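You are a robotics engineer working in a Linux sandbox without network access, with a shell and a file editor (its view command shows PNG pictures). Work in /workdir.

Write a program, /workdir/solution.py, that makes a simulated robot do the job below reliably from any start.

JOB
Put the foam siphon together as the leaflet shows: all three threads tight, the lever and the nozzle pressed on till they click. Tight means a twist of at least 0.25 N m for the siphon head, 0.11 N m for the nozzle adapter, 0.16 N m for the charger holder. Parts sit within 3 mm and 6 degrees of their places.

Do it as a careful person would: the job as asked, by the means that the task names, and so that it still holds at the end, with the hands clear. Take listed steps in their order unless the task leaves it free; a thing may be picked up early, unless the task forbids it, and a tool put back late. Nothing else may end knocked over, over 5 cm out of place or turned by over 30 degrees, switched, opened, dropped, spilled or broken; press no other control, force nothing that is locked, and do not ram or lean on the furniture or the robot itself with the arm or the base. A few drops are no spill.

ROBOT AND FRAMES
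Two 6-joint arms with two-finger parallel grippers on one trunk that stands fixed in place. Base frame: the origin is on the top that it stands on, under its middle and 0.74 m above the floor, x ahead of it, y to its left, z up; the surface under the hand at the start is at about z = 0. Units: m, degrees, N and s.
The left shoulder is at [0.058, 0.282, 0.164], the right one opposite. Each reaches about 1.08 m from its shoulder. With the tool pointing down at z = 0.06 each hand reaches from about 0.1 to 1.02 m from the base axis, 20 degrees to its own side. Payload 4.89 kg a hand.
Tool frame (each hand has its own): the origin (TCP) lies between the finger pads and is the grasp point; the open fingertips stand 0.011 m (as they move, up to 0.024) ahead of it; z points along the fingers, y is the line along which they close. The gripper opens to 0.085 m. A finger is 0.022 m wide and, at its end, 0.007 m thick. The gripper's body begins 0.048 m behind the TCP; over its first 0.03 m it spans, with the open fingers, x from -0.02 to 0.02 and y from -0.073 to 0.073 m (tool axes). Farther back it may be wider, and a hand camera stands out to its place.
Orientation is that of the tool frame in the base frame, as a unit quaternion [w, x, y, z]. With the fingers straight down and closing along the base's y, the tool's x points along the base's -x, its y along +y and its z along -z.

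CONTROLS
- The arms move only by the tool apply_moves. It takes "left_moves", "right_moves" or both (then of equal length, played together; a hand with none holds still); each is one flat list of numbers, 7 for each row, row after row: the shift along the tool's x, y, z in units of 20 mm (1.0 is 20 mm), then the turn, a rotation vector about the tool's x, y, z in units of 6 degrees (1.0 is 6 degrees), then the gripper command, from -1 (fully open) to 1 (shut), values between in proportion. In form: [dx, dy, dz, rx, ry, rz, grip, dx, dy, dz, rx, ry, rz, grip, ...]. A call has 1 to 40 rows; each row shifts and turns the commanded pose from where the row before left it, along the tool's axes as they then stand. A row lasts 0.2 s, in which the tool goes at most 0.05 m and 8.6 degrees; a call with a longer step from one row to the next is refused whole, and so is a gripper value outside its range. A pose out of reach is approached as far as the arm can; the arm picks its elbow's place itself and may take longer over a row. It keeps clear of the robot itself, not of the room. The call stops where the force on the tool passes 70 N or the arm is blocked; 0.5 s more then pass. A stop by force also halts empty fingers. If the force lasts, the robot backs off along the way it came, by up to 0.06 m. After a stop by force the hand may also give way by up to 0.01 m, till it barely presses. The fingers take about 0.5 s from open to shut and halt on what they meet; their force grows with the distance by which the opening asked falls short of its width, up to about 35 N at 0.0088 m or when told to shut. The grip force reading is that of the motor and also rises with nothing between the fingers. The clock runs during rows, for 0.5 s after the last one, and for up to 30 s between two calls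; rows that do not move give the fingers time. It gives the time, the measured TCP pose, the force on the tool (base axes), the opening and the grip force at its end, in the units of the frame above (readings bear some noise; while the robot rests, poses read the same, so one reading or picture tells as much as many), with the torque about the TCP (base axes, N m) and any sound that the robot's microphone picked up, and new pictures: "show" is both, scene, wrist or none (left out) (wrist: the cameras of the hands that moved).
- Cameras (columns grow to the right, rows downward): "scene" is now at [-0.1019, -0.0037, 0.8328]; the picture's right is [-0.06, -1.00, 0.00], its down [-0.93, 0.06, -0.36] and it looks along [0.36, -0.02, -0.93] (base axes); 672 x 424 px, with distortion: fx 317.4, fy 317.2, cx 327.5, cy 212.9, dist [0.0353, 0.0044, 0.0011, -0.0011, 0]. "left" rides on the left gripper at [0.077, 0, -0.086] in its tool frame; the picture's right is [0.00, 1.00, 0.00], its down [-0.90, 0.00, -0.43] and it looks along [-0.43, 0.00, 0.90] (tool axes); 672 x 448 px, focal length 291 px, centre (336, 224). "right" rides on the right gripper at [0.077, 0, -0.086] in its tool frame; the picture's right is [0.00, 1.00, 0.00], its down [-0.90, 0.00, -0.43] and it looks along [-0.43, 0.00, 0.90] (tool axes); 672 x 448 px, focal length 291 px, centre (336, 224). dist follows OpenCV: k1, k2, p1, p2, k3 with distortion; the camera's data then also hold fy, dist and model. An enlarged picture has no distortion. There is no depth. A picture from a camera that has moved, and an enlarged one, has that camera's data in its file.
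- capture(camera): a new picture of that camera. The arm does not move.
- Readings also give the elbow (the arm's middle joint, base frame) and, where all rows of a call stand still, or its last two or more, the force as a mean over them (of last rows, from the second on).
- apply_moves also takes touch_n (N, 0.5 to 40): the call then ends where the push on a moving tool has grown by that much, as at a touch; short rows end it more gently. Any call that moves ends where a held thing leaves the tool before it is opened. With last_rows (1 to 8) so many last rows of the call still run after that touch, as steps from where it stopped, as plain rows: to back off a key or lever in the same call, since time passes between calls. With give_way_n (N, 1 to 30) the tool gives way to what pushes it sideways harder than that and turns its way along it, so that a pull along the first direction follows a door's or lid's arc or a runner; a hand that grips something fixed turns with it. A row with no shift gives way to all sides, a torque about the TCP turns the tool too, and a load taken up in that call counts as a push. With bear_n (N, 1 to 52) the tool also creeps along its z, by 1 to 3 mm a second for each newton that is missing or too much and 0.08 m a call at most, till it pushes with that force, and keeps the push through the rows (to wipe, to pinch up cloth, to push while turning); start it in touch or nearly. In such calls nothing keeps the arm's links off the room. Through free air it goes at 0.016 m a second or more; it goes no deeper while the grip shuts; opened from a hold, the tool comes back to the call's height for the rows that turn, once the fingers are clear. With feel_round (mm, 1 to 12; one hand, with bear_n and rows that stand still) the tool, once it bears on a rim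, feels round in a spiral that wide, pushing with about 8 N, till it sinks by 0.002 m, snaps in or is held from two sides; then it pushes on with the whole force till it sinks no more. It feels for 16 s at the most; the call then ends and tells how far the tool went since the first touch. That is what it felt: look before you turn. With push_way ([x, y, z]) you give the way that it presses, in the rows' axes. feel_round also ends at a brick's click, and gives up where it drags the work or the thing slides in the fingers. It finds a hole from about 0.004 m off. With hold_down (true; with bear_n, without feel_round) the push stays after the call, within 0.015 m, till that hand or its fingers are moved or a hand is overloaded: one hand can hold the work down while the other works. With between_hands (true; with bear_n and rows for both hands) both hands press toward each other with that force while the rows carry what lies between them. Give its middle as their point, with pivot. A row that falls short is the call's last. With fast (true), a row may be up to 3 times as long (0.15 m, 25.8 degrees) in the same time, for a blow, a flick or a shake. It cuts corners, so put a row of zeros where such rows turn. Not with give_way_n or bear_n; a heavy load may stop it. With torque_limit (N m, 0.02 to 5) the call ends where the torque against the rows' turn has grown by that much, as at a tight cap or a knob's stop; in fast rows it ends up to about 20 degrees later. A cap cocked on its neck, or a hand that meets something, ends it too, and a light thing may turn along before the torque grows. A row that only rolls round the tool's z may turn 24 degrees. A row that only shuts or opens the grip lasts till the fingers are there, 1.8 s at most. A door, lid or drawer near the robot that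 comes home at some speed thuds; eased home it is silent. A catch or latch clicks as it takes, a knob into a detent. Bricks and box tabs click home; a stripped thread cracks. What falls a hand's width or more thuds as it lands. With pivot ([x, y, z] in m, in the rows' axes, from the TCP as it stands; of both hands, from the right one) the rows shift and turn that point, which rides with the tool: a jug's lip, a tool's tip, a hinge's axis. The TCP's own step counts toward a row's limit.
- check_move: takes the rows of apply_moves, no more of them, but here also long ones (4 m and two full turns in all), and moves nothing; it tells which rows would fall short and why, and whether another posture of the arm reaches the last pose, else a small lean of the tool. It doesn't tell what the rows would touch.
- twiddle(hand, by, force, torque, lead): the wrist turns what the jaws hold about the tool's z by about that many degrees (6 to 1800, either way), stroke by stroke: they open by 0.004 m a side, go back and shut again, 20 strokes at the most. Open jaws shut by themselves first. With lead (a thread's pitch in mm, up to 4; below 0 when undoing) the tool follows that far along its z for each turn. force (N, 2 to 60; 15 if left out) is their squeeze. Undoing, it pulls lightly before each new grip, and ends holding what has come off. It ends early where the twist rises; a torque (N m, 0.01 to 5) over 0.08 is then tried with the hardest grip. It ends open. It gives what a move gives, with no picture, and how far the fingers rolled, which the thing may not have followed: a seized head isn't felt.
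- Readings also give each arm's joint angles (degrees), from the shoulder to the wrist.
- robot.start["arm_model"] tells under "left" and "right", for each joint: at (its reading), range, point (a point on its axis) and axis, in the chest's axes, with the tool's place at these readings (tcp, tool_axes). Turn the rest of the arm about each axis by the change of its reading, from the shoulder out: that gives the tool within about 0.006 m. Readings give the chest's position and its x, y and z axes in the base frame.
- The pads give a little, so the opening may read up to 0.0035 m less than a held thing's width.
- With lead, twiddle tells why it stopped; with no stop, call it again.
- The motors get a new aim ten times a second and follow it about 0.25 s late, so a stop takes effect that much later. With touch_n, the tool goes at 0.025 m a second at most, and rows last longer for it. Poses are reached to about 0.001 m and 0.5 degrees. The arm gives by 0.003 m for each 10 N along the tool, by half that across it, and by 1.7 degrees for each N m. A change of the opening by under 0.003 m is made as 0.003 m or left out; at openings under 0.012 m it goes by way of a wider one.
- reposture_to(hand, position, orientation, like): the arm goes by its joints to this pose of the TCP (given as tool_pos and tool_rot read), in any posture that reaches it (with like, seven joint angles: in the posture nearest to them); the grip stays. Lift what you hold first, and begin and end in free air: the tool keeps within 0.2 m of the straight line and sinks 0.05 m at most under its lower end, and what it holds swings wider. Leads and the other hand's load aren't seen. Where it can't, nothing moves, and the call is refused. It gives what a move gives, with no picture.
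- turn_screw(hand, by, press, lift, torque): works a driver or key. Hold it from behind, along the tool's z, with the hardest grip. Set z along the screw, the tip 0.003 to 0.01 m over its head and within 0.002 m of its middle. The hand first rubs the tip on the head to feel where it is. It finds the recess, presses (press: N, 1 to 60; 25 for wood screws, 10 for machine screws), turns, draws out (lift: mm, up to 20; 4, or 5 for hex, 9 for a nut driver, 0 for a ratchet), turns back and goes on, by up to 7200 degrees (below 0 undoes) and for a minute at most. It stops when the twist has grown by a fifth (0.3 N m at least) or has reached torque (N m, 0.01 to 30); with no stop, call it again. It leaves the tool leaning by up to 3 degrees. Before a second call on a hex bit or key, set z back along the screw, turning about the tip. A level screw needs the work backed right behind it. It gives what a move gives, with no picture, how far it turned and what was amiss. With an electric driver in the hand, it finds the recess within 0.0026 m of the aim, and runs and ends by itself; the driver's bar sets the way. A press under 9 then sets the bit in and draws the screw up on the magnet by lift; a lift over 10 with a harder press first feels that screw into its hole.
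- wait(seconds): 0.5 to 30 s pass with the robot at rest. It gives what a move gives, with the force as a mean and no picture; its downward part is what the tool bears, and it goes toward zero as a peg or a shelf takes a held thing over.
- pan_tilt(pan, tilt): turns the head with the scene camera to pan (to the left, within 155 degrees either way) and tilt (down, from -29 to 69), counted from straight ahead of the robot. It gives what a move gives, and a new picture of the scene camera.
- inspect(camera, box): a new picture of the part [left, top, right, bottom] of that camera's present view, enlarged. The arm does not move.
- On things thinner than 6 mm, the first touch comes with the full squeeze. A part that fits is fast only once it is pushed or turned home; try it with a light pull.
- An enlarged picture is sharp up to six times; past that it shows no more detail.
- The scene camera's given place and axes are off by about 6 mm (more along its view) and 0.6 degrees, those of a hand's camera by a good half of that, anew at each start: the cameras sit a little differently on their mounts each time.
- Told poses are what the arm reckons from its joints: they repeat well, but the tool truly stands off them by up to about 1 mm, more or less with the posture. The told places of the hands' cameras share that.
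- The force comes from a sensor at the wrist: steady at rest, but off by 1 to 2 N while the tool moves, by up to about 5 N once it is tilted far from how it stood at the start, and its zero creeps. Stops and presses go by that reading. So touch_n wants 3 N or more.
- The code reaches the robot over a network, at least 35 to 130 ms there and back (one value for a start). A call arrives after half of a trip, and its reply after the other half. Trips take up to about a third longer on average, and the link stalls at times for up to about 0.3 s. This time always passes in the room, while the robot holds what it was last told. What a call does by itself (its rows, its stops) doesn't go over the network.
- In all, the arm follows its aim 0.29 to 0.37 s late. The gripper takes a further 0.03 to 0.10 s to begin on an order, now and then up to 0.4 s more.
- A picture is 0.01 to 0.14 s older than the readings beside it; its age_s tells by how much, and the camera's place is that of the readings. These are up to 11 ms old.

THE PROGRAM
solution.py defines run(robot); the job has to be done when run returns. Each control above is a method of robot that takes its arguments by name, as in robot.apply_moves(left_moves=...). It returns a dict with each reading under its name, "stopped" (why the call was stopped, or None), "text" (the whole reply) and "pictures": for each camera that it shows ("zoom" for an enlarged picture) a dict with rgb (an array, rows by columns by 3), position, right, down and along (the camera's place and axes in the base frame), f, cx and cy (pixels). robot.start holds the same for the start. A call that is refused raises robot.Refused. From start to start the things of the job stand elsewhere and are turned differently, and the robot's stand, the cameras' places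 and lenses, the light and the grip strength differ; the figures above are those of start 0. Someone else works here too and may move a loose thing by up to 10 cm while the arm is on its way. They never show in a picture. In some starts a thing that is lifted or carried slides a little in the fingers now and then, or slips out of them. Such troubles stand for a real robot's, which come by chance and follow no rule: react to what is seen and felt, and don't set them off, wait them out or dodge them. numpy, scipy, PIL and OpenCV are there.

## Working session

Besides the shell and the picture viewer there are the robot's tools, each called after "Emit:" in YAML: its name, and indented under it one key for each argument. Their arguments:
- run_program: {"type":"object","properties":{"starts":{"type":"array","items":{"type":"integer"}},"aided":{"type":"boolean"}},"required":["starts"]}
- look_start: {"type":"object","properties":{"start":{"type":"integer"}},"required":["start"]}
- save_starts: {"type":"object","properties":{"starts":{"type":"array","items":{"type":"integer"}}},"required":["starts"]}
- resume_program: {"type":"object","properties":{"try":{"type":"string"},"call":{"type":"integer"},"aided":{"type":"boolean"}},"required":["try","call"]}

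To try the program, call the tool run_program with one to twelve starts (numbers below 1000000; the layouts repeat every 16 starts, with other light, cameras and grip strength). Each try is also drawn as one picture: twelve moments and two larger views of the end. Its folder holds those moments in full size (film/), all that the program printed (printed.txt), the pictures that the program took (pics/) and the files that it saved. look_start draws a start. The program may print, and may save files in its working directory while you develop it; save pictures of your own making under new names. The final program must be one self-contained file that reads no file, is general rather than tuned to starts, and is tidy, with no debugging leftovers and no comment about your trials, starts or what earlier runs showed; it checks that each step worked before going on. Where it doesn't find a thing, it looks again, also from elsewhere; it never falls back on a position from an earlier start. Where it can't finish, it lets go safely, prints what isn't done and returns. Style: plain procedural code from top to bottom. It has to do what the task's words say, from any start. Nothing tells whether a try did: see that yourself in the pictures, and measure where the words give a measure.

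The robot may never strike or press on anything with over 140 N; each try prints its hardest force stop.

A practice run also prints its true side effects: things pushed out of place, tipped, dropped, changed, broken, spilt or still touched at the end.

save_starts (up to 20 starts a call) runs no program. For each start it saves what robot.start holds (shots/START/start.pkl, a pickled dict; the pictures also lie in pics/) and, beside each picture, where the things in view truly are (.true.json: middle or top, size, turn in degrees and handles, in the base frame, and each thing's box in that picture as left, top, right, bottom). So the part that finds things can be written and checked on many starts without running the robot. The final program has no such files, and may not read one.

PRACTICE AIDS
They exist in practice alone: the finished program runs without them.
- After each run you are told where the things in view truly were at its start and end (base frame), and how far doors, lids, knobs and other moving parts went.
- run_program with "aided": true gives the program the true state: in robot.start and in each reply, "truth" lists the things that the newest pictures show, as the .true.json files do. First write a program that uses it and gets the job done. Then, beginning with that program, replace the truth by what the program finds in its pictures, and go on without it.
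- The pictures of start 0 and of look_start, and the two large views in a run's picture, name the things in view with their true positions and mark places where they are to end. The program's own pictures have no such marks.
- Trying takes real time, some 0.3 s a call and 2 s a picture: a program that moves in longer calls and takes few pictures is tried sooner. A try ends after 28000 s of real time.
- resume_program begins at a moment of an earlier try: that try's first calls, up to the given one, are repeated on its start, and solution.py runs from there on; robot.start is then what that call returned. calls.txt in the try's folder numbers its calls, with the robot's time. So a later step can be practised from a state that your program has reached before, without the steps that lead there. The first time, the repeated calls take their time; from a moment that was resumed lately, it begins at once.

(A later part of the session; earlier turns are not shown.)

```bash
cd /workdir; ls; ls dev runs | head -100; wc -l dev/*.py; cat dev/build.sh; cat dev/p0_head.py dev/p1_shapes.py
```

```text
__pycache__
dev
pics
runs
shots
solution.py
start0
dev:
base.py
build.sh
geo.py
mont.py
off.py
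old_sift.py
p0_head.py
p1_shapes.py
p2_arm.py
p3_move.py
p4_camera.py
p5_look.py
t_survey.py

runs:
002_start0
003_start0
004_start0
005_start0
006_start0
007_start0
007_start1
008_start0
008_start1
008_start2
008_start3
008_start4
008_start5
008_start6
008_start7
009_start10
009_start11
009_start12
009_start13
009_start14
009_start15
009_start8
009_start9
   71 dev/base.py
   62 dev/geo.py
   14 dev/mont.py
   34 dev/off.py
   59 dev/old_sift.py
   86 dev/p0_head.py
  115 dev/p1_shapes.py
  106 dev/p2_arm.py
  190 dev/p3_move.py
  213 dev/p4_camera.py
  168 dev/p5_look.py
   19 dev/t_survey.py
 1137 total
#!/bin/bash
cd /workdir; cat dev/p[0-9]*.py "$@" > solution.py; python3 -m py_compile solution.py
"""Put the foam siphon together with two arms and their hand cameras."""
import itertools
from types import SimpleNamespace

import cv2
import numpy as np
from scipy.optimize import least_squares
from scipy.spatial.distance import cdist
from scipy.spatial.transform import Rotation

HANDS = ("left", "right")
SIDE = {"left": 1, "right": -1}
OTHER = {"left": "right", "right": "left"}
UP = np.array([0.0, 0.0, 1.0])
FULL_OPENING = 0.085

# All that is known at present about the robot and the things on the table.
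W = SimpleNamespace()


class Trouble(Exception):
    """A step did not work out."""


# ---------------------------------------------------------------- poses (4 x 4 matrices)

def turn(axis, degrees):
    c, s = np.cos(np.radians(degrees)), np.sin(np.radians(degrees))
    i, j = {"x": (1, 2), "y": (2, 0), "z": (0, 1)}[axis]
    pose = np.eye(4)
    pose[i, i], pose[i, j], pose[j, i], pose[j, j] = c, -s, s, c
    return pose


def shift(x, y, z):
    pose = np.eye(4)
    pose[:3, 3] = x, y, z
    return pose


def twist(vector):
    """The pose for a shift (m) followed by a rotation vector (rad)."""
    pose = shift(*vector[:3])
    pose[:3, :3] = cv2.Rodrigues(np.array(vector[3:], float))[0]
    return pose


def untwist(pose):
    return np.r_[pose[:3, 3], Rotation.from_matrix(pose[:3, :3]).as_rotvec()]


def inverse(pose):
    result = np.eye(4)
    result[:3, :3] = pose[:3, :3].T
    result[:3, 3] = -pose[:3, :3].T @ pose[:3, 3]
    return result


def apply(pose, points):
    return np.asarray(points) @ pose[:3, :3].T + pose[:3, 3]


def unit(vectors):
    return vectors / (np.linalg.norm(vectors, axis=-1, keepdims=True) + 1e-12)


def angle(a, b):
    return float(np.degrees(np.arccos(np.clip(unit(a) @ unit(b), -1, 1))))


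def heading(vector):
    return float(np.degrees(np.arctan2(vector[1], vector[0])))


def raised(pose, height):
    return shift(0, 0, height) @ pose


def between(a, b, share):
    """The pose that share of the straight way from a to b."""
    return a @ twist(share * untwist(inverse(a) @ b))


DOWN = turn("y", 180)


# ---------------------------------------------------------------- shapes (dimensions in mm)

CELL = 0.0002


def lathe(profile, at=(0, 0, 0)):
    """A turned solid from the (radius, height) corners of its section, counterclockwise."""
    profile = np.array(profile, float) / 1000
    radius, low, high = profile[:, 0].max(), profile[:, 1].min(), profile[:, 1].max()
    cells = np.zeros((int((high - low) / CELL) + 5, int(radius / CELL) + 3), np.uint8)
    cv2.fillPoly(cells, [np.round((profile - (0, low)) / CELL + (0, 2)).astype(np.int32)], 1)
    return SimpleNamespace(profile=profile, pose=shift(*np.divide(at, 1000)),
                           normals=unit((np.roll(profile, -1, 0) - profile)[:, ::-1] * (1, -1)),
                           box=np.array([(-radius, -radius, low), (radius, radius, high)]),
                           cells=cv2.erode(cells, np.ones((3, 3), np.uint8)) > 0)


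def block(low, high, pose=np.eye(4)):
    return SimpleNamespace(profile=None, pose=pose, box=np.array([low, high], float) / 1000)


def rod_balls(a, b, radius):
    """A rod as balls (x, y, z, radius)."""
    count = int(np.linalg.norm(np.subtract(b, a)) / (0.6 * radius)) + 2
    return np.c_[np.linspace(a, b, count), np.full(count, radius)]


def box_balls(low, high, radius):
    """A box as balls that about fill it."""
    low, high = np.array(low, float), np.array(high, float)
    radius = min(radius, (high - low).min() / 2)
    ticks = [np.linspace(a + 0.7 * radius, b - 0.7 * radius, max(1, round((b - a) / (1.6 * radius))))
             if b - a > 2.4 * radius else [(a + b) / 2] for a, b in zip(low, high)]
    return np.array([(*point, 1.15 * radius) for point in itertools.product(*ticks)])


def moved(pose, balls):
    return np.c_[apply(pose, balls[:, :3]), balls[:, 3]]


def solid_balls(solid):
    """Balls that about fill a solid."""
    if solid.profile is None:
        low, high = solid.box
        thick = max(0.02 * (high - low).max() - (high - low).min() / 2, 0)
        return moved(solid.pose, box_balls(low - thick, high + thick, max(0.008, 0.07 * (high - low).max())))
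    balls, (_, _, low), (radius, _, high) = [], *solid.box
    size = min(radius / 2.5, (high - low) / 2)
    heights = low + CELL * np.arange(len(solid.cells))
    for z in np.linspace(low + 0.9 * size, high - 0.9 * size, round((high - low) / size / 1.3)):
        ring = (np.flatnonzero(solid.cells[np.abs(heights - z) < 0.6 * size].any(0)).max() + 2) * CELL - 0.9 * size
        phi = np.linspace(0, 2 * np.pi, max(1, int(5 * ring / size)), endpoint=False)
        balls += [(ring * np.cos(a), ring * np.sin(a), z, size) for a in phi] + [(0, 0, z, size)]
    return moved(solid.pose, np.array(balls))


def shape(*solids, **facts):
    balls = np.vstack([solid_balls(solid) for solid in solids])
    corners = np.vstack([apply(solid.pose, list(itertools.product(*solid.box.T))) for solid in solids])
    low, high = corners.min(0), corners.max(0)
    return SimpleNamespace(solids=solids, balls=balls, middle=(low + high) / 2, size=(high - low).max(), **facts)


def cup(radius, bore, low, high, x, y):
    return lathe([(0, low), (radius, low), (radius, high), (bore, high), (bore, low + 1), (0, low + 1)], (x, y, 0))


SHAPES = {
    "bottle": shape(lathe([(0, 0), (26, 0), (29, 3), (29, 115.5), (22.5, 130), (22.5, 146), (19.9, 146), (18.9, 145),
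                           (18.9, 130), (25, 115.5), (25, 4), (0, 4)])),
    "sieve": shape(lathe([(0, 0), (16, 0), (16, 24), (22, 24), (22, 26.5), (15, 26.5), (15, 36), (11.7, 36),
                          (11.7, 2), (0, 2)])),
    "gasket": shape(lathe([(16.1, 0), (22.1, 0), (22.1, 5), (16.1, 5)])),
    "head": shape(lathe([(23, 0), (29, 0), (29, 32.3), (27.3, 34), (0, 34), (0, 28), (23, 28)]),
                  cup(11.8, 10.3, 34, 56, 15, 0), cup(7, 4.8, 34, 48, -15.3, 0), block((-6, -23.5, 34), (0, -17.5, 42))),
    "valve": shape(lathe([(0, 0), (2.2, 0), (3.5, 1.3), (3.5, 14), (6.1, 14), (6.1, 22.6), (4.7, 24), (0, 24)])),
    "adapter": shape(lathe([(8.2, 0), (9.7, 0), (10.4, 2.5), (10.4, 24), (7.7, 26), (4, 26), (4, 35), (3, 36), (0, 36),
                            (0, 22), (7.3, 22), (7.3, 1)])),
    "lever": shape(block((-8, -6.5, 0), (8, 6.5, 16)),
                   block((-8, -43, -2.1), (8, 0, 2.1), shift(0, -0.0065, 0.013) @ turn("x", 36))),
    "charger": shape(lathe([(0, 0), (4.3, 0), (4.3, 5), (8.9, 13.7), (8.9, 56), (6.7, 61.6), (3.8, 65), (0, 65)])),
    "holder": shape(lathe([(12.3, 0), (15, 0), (15, 56.8), (9.4, 60), (0, 60), (0, 56), (12.3, 56)])),
    "nozzle": shape(lathe([(4.6, 0), (7.8, 0), (7.8, 28.4), (6.5, 42), (4.4, 42)])),
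    "black rack": shape(block((-85, -80, 0), (85, 80, 8)), cup(21, 18, 8, 34, 46, 42), cup(9, 4, 8, 21, -43, -48),
                        lathe([(0, 8), (15, 8), (15, 24), (0, 24)], (45, -40, 0))),
    "white rack": shape(block((-85, -80, 0), (85, 80, 8)), cup(13, 9.5, 8, 36, 52, 44), block((-57, -57, 8), (-43, -43, 24))),
    "blue rack": shape(block((-45, -90, 0), (45, 90, 16))),
    "soda gun": shape(block((-35, -80, 16), (35, 80, 55)), block((55, -120, 0), (300, 120, 110)),
                      block((-5, 150, 0), (400, 330, 270))),
    "leaflet": shape(block((-210, 0, 0), (210, 3, 278), shift(0, -0.096, 0.003) @ turn("x", -20))),
}

PARTS = ("bottle", "sieve", "gasket", "head", "valve", "adapter", "lever", "charger", "holder", "nozzle")
ON_FOOT, ON_SIDE, ON_TOP = np.eye(4), turn("x", 90), turn("x", 180)
for name, tint, height, rests in (
        ("bottle", "red", 0.05, [ON_FOOT, ON_SIDE]),
        ("sieve", "shiny", 0.028, [ON_FOOT, turn("x", 76), ON_TOP]),
        ("gasket", "blue", 0.02, [ON_FOOT]),
        ("head", "shiny", 0.035, [ON_FOOT, ON_SIDE, turn("y", 160)]),
        ("valve", "white", 0.019, [ON_FOOT, ON_SIDE, ON_TOP]),
        ("adapter", "shiny", 0.014, [ON_SIDE, ON_FOOT]),
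        ("lever", "dark", 0.01, [turn("y", 90), turn("y", -90), turn("x", 144), turn("x", -19)]),
        ("charger", "gold", 0.03, [ON_FOOT, ON_SIDE]),
        ("holder", "dark", 0.018, [ON_SIDE, ON_FOOT, ON_TOP]),
        ("nozzle", "green", 0.01, [ON_SIDE, ON_FOOT, ON_TOP]),
        ("black rack", "black", 0.008, [ON_FOOT]),
        ("white rack", "white", 0.008, [ON_FOOT]),
        ("blue rack", "navy", 0.016, [ON_FOOT])):
    SHAPES[name].tint, SHAPES[name].height, SHAPES[name].rests = tint, height, rests

# The open finger pads in the tool frame, by which a hand's camera is set true.
PADS = shape(*[block((x, min(side * a, side * b), -26.5), (11, max(side * a, side * b), z))
               for side in (1, -1) for x, a, b, z in ((-11, 42.55, 43.8, 11), (7.5, 43.8, 48.9, 7.8))])
```

```bash
cd /workdir; cat dev/p2_arm.py dev/p3_move.py
```

```text
# ---------------------------------------------------------------- the arms

LOWEST = np.array([-165.0, -90, 8, -62, 8, -171])
HIGHEST = np.array([165.0, 105, 160, 268, 165, 171])
UPPER_ARM, FOREARM, WRIST_ASIDE, WRIST_AHEAD, WRIST_TO_TCP = 0.425, 0.392, 0.134, 0.1, 0.242


def shoulder(hand):
    return np.array([0.06, SIDE[hand] * 0.42, 0.164])


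def link_frames(hand, q):
    s = SIDE[hand]
    base = shift(*shoulder(hand)) @ turn("z", -s * q[0])
    upper = base @ turn("y", q[1])
    fore = upper @ shift(0, 0, UPPER_ARM) @ turn("y", q[2])
    wrist = fore @ shift(0, -s * WRIST_ASIDE, FOREARM) @ turn("y", -q[3])
    flange = wrist @ shift(WRIST_AHEAD, 0, 0) @ turn("x", s * (q[4] - 90))
    return base, upper, fore, wrist, flange @ shift(0, 0, -WRIST_TO_TCP) @ turn("z", s * q[5]) @ DOWN


def joints_for(hand, tool):
    """The joint angles for a pose of the tool with the elbow up, or None if it is out of reach."""
    s = SIDE[hand]
    wrist = tool[:3, 3] - WRIST_TO_TCP * tool[:3, 2] - shoulder(hand)
    reach = np.hypot(wrist[0], wrist[1])
    if reach < WRIST_ASIDE + 0.02:
        return None
    pan = (heading(wrist) + np.degrees(np.arcsin(s * WRIST_ASIDE / reach)) + 180) % 360 - 180
    local = turn("z", -pan) @ tool
    roll = np.degrees(np.arcsin(np.clip(local[1, 2], -1, 1)))
    pitch = np.degrees(np.arctan2(-local[0, 2], -local[2, 2]))
    x, _, z = apply(turn("z", -pan), wrist) - WRIST_AHEAD * turn("y", pitch)[:3, 0]
    cosine = (x * x + z * z - UPPER_ARM ** 2 - FOREARM ** 2) / (2 * UPPER_ARM * FOREARM)
    if abs(cosine) > 1:
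        return None
    elbow = np.arccos(cosine)
    lift = np.degrees(np.arctan2(x, z) - np.arctan2(FOREARM * np.sin(elbow), UPPER_ARM + FOREARM * cosine))
    spin = heading((turn("x", -roll) @ turn("y", -pitch) @ local @ DOWN)[:3, 0])
    elbow = np.degrees(elbow)
    q = np.array([-s * pan, lift, elbow, lift + elbow - pitch, 90 + s * roll, s * spin])
    return q if np.all(q > LOWEST) and np.all(q < HIGHEST) else None


def arm_rods(hand, q):
    """The links as rounded rods (both ends, radius), from the foot to the gripper's body; and the tool."""
    s = SIDE[hand]
    base, upper, fore, wrist, tool = link_frames(hand, q)
    rods = [(base, (0, 0, -0.16), (0, 0, -0.1), 0.075),
            (base, (0, 0, -0.1), (0, 0, 0.02), 0.062),
            (upper, (0, -s * 0.04, 0), (0, -s * 0.16, 0), 0.064),
            (upper, (0, -s * 0.138, 0), (0, -s * 0.138, UPPER_ARM), 0.052),
            (fore, (0, -s * 0.155, 0), (0, -s * 0.025, 0), 0.062),
            (fore, (0, -s * 0.007, 0), (0, -s * 0.007, FOREARM), 0.042),
            (wrist, (0, s * 0.147, 0), (0, s * 0.01, 0), 0.043),
            (wrist, (-0.015, 0, 0), (0.1, 0, 0), 0.043),
            (tool, (0, 0, -0.262), (0, 0, -0.105), 0.042)]
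    ends = np.array([apply(frame, [a, b]) for frame, a, b, _ in rods])
    return ends, np.array([rod[3] for rod in rods]), tool


def fingertip(opening):
    """How far the fingertips stand ahead of the TCP."""
    return np.sqrt(0.0572 ** 2 - (opening / 2 - 0.005) ** 2) - 0.0325


def hand_boxes(opening):
    """Fingers, linkage, palm and camera as boxes (low corner, high corner) in the tool frame."""
    tip, y = fingertip(opening), opening / 2
    finger = [[(-0.011, y, tip - 0.038), (0.011, y + 0.007, tip)],
              [(-0.011, y + 0.007, tip - 0.040), (0.011, y + 0.014, tip - 0.005)],
              [(-0.019, y, tip - 0.056), (0.019, y + 0.032, tip - 0.038)],
              [(-0.014, 0, -0.092), (0.014, 0.062 + 0.14 * opening, tip - 0.056)]]
    mirrored = [[(a[0], -b[1], a[2]), (b[0], -a[1], b[2])] for a, b in finger]
    return np.array(finger + mirrored + [[(-0.020, -0.043, -0.1), (0.020, 0.043, -0.048)],
                                         [(-0.038, -0.028, -0.1), (0.038, 0.028, -0.078)],
                                         [(-0.059, -0.019, -0.125), (-0.036, 0.019, -0.078)],
                                         [(0.036, -0.014, -0.122), (0.099, 0.014, -0.078)]])


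def arm_balls(hand, q, opening):
    ends, radii, tool = arm_rods(hand, q)
    links = [rod_balls(a, b, radius) for (a, b), radius in zip(ends, radii)]
    return np.vstack(links + [moved(tool, box_balls(*box, 0.014)) for box in hand_boxes(opening)])


def gap_to_rods(ends, radii, balls):
    along = ends[:, 1] - ends[:, 0]
    offset = balls[None, :, :3] - ends[:, None, 0]
    share = np.clip(np.einsum("rbi,ri->rb", offset, along) / (along ** 2).sum(1)[:, None], 0, 1)
    offset = offset - share[..., None] * along[:, None]
    return np.sqrt(np.einsum("rbi,rbi->rb", offset, offset)) - radii[:, None] - balls[:, 3]


def gap_to_boxes(boxes, tool, balls):
    local = apply(inverse(tool), balls[:, :3])[None]
    outside = np.maximum(np.maximum(boxes[:, None, 0] - local, local - boxes[:, None, 1]), 0)
    return np.sqrt(np.einsum("rbi,rbi->rb", outside, outside)) - balls[:, 3]


MAST = np.vstack([box_balls((-0.045, -0.045, 0), (0.045, 0.045, 0.1), 0.025),
                  box_balls((-0.13, -0.026, 0.09), (0.055, 0.026, 0.13), 0.013),
                  rod_balls((0, 0, 0.12), (-0.15, 0, 0.78), 0.023),
                  [(-0.14, 0, 0.82, 0.09)]])


# ---------------------------------------------------------------- moving

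def take_in(reply):
    """Note the readings of a reply."""
    W.reply = reply
    for hand in HANDS:
        w, x, y, z = reply[hand + "_tool_rot"]
        W.tool[hand] = shift(*reply[hand + "_tool_pos"])
        W.tool[hand][:3, :3] = Rotation.from_quat([x, y, z, w]).as_matrix()
        W.q[hand] = np.delete(reply[hand + "_joint angles"], 2)
        W.opening[hand] = reply[hand + "_opening"]
        W.force[hand] = np.array(reply[hand + "_contact_force"])
        if W.held[hand]:
            W.pose[W.held[hand]] = W.tool[hand] @ W.grip[hand]
    return reply


def play(hand, poses, rest=0, **options):
    """Take the tool through these poses, one row each, and then let it rest for some rows."""
    grip = float(np.clip(1 - 2 * W.asked[hand] / FULL_OPENING, -1, 1))
    steps = [untwist(inverse(a) @ b) for a, b in zip([W.tool[hand]] + poses, poses)] + [np.zeros(6)] * rest
    rows = [[*(step[:3] / 0.02), *(np.degrees(step[3:]) / 6), grip] for step in steps]
    return take_in(W.robot.apply_moves(**{hand + "_moves": np.ravel(rows).tolist()}, **options))


def line(start, goal, step=0.04, degrees=8.0):
    """Poses on the straight way to a goal."""
    way = untwist(inverse(start) @ goal)
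    count = int(max(np.linalg.norm(way[:3]) / step, np.degrees(np.linalg.norm(way[3:])) / degrees)) + 1
    return [start @ twist(way * (i + 1) / count) for i in range(count)]


def follow(hand, poses, **options):
    """Play any number of poses. The last one is repeated if the tool falls short of it."""
    while len(poses) > 38 and not play(hand, poses[:38], 1, **options)["stopped"]:
        poses = line(W.tool[hand], poses[38]) + poses[39:]
    if len(poses) <= 38:
        play(hand, poses, 2, **options)
    return W.reply


def straight(hand, goal, step=0.03, **options):
    return follow(hand, line(W.tool[hand], goal, step), **options)


def set_fingers(hand, opening):
    W.asked[hand] = opening
    return play(hand, [], 2)


def miss(a, b):
    """How far two poses are apart, in m and in degrees."""
    way = untwist(inverse(a) @ b)
    return np.linalg.norm(way[:3]), np.degrees(np.linalg.norm(way[3:]))


def obstacles(hand, leave_out=(), other_q=None):
    """All that this hand must not meet, as balls."""
    other = OTHER[hand]
    things = [moved(pose, SHAPES[name].balls) for name, pose in W.pose.items()
              if name != W.held[hand] and name not in leave_out]
    robot = np.vstack([MAST, arm_balls(other, W.q[other] if other_q is None else other_q, W.opening[other])])
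    return np.vstack([robot + (0, 0, 0, ROBOT_MARGIN), *things])


def clearance(hand, q, opening, balls, load=None):
    """The least gap between the arm, with the load in its hand, and the balls, the table and itself."""
    ends, radii, tool = arm_rods(hand, q)
    boxes = hand_boxes(opening)
    near = balls[np.linalg.norm(balls[:, :3] - tool[:3, 3], axis=1) < 0.22]
    own = np.vstack([rod_balls(*ends[i], radii[i] + ROBOT_MARGIN) for i in (0, 1, 2, 3, 5)])
    inner = np.vstack([rod_balls(*ends[i], radii[i] + ROBOT_MARGIN) for i in (0, 1, 2, 3)])
    lowest = tool[2, 3] + np.minimum(boxes[:, 0] * tool[2, :3], boxes[:, 1] * tool[2, :3]).sum(1)
    gaps = [gap_to_rods(ends[3:], radii[3:], balls).min(),
            gap_to_boxes(boxes, tool, np.vstack([near, own])).min(),
            gap_to_rods(ends[7:], radii[7:], inner).min(),
            (ends[5:, :, 2].min(1) - radii[5:]).min(), lowest.min() + TABLE_LEEWAY]
    if load is not None:
        load = moved(tool, load)
        near = np.vstack([near, own])
        gaps += [(cdist(load[:, :3], near[:, :3]) - load[:, 3:] - near[:, 3]).min(), (load[:, 2] - load[:, 3]).min()]
    return min(gaps)


def load_of(hand):
    return moved(W.grip[hand], SHAPES[W.held[hand]].balls) if W.held[hand] else None


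def joint_line(a, b):
    count = int(np.abs((b - a) * (1, 1, 1, 1, 1, 0.7)).max() / 4) + 1
    return [a + (b - a) * (i + 1) / count for i in range(count)]


def tool_line(hand, a, b):
    """Joint angles along a straight way of the tool, or None if the arm cannot follow it."""
    way = [joints_for(hand, pose) for pose in [a] + line(a, b, 0.02, 6)]
    if any(q is None for q in way) or np.abs(np.diff(way, axis=0)).max() > 25:
        return None
    return way[1:]


def routes(hand, q_goal):
    """Ways to a posture, the plain ones first."""
    q_start, start, goal = W.q[hand], W.tool[hand], link_frames(hand, q_goal)[-1]
    distance, degrees = miss(start, goal)
    if distance < 0.12 and degrees < 100:
        yield tool_line(hand, start, goal)
    for height in (0.24, 0.31, 0.38, 0.45):
        above_start, above_goal = (raised(pose, max(0, height - pose[2, 3])) for pose in (start, goal))
        rise, sink = tool_line(hand, start, above_start), tool_line(hand, goal, above_goal)
        if rise and sink:
            yield rise + joint_line(rise[-1], sink[-1]) + sink[-2::-1] + [q_goal]
    ends = []
    for pose, q in ((start, q_start), (goal, q_goal)):
        ways = [tool_line(hand, pose, raised(pose @ shift(0, 0, -back), up))
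                for back, up in itertools.product((0, 0.05, 0.1), (0.03, 0.1, 0.2, 0.3))]
        ends.append([[q]] + [[q] + way for way in ways if way])
    for _ in range(150):
        rise, sink = (ways[W.dice.integers(len(ways))] for ways in ends)
        via = (rise[-1] + sink[-1]) / 2 + W.dice.normal(0, 1, 6) * (15, 15, 20, 20, 15, 30) - (0, 5, 10, 10, 0, 0)
        via = np.clip(via, LOWEST, HIGHEST)
        yield rise + joint_line(rise[-1], via) + joint_line(via, sink[-1]) + sink[::-1]


def plan(hand, q_goal):
    """The first route that keeps well clear of everything; near its ends it may be as close as they are."""
    balls, load = obstacles(hand), load_of(hand)
    ends = np.array([W.tool[hand][:3, 3], link_frames(hand, q_goal)[-1][:3, 3]])
    at_ends = np.array([clearance(hand, q, W.opening[hand], balls, load) for q in (W.q[hand], q_goal)])

    def is_clear(q):
        away = np.linalg.norm(ends - link_frames(hand, q)[-1][:3, 3], axis=1)
        needed = min(0.015, (np.minimum(at_ends, 0.006) - 0.002 + 0.05 * away).min())
        return clearance(hand, q, W.opening[hand], balls, load) > needed

    for route in routes(hand, q_goal):
        if route and all(is_clear(route[i]) for i in W.dice.permutation(len(route))):
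            return route
    raise Trouble(f"no free way for the {hand} arm")


def rows_along(hand, route):
    """As few poses as the limits of a row allow, along a route."""
    fine, last = [], W.q[hand]
    for q in route:
        fine += [link_frames(hand, last + (q - last) * share)[-1] for share in (0.25, 0.5, 0.75, 1)]
        last = q
    poses, anchor = [], W.tool[hand]
    for pose, following in zip(fine, fine[1:]):
        distance, degrees = miss(anchor, following)
        if distance > 0.045 or degrees > 8.2:
            poses += line(anchor, pose, 0.048, 8.4)
            anchor = pose
    return poses + line(anchor, fine[-1], 0.048, 8.4)


def travel(hand, goal):
    """Bring the tool to a pose through free air."""
    q_goal = joints_for(hand, goal)
    if q_goal is None:
        raise Trouble(f"the {hand} hand cannot reach that far")
    for _ in range(3):
        distance, degrees = miss(W.tool[hand], goal)
        if distance < 0.001 and degrees < 0.5:
            return
        follow(hand, rows_along(hand, plan(hand, q_goal)))
    distance, degrees = miss(W.tool[hand], goal)
    if distance > 0.003 or degrees > 1.5:
        raise Trouble(f"the {hand} arm is held up: {W.reply['stopped']}")


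PARKED = np.array([-115.0, -12, 92, 80, 90, 0])
ROBOT_MARGIN = 0.008
TABLE_LEEWAY = 0.004


def park(hand):
    travel(hand, link_frames(hand, PARKED)[-1])


def begin(robot):
    W.robot, W.dice = robot, np.random.default_rng(0)
    W.tool, W.q, W.opening, W.force, W.grip, W.pose = {}, {}, {}, {}, {}, {}
    W.held = dict.fromkeys(HANDS)
    W.asked = dict.fromkeys(HANDS, FULL_OPENING)
    take_in(robot.start)
    W.told_mount = {hand: inverse(W.tool[hand]) @ told_camera(robot.start["pictures"][hand]) for hand in HANDS}
    W.mount = dict(W.told_mount)
```

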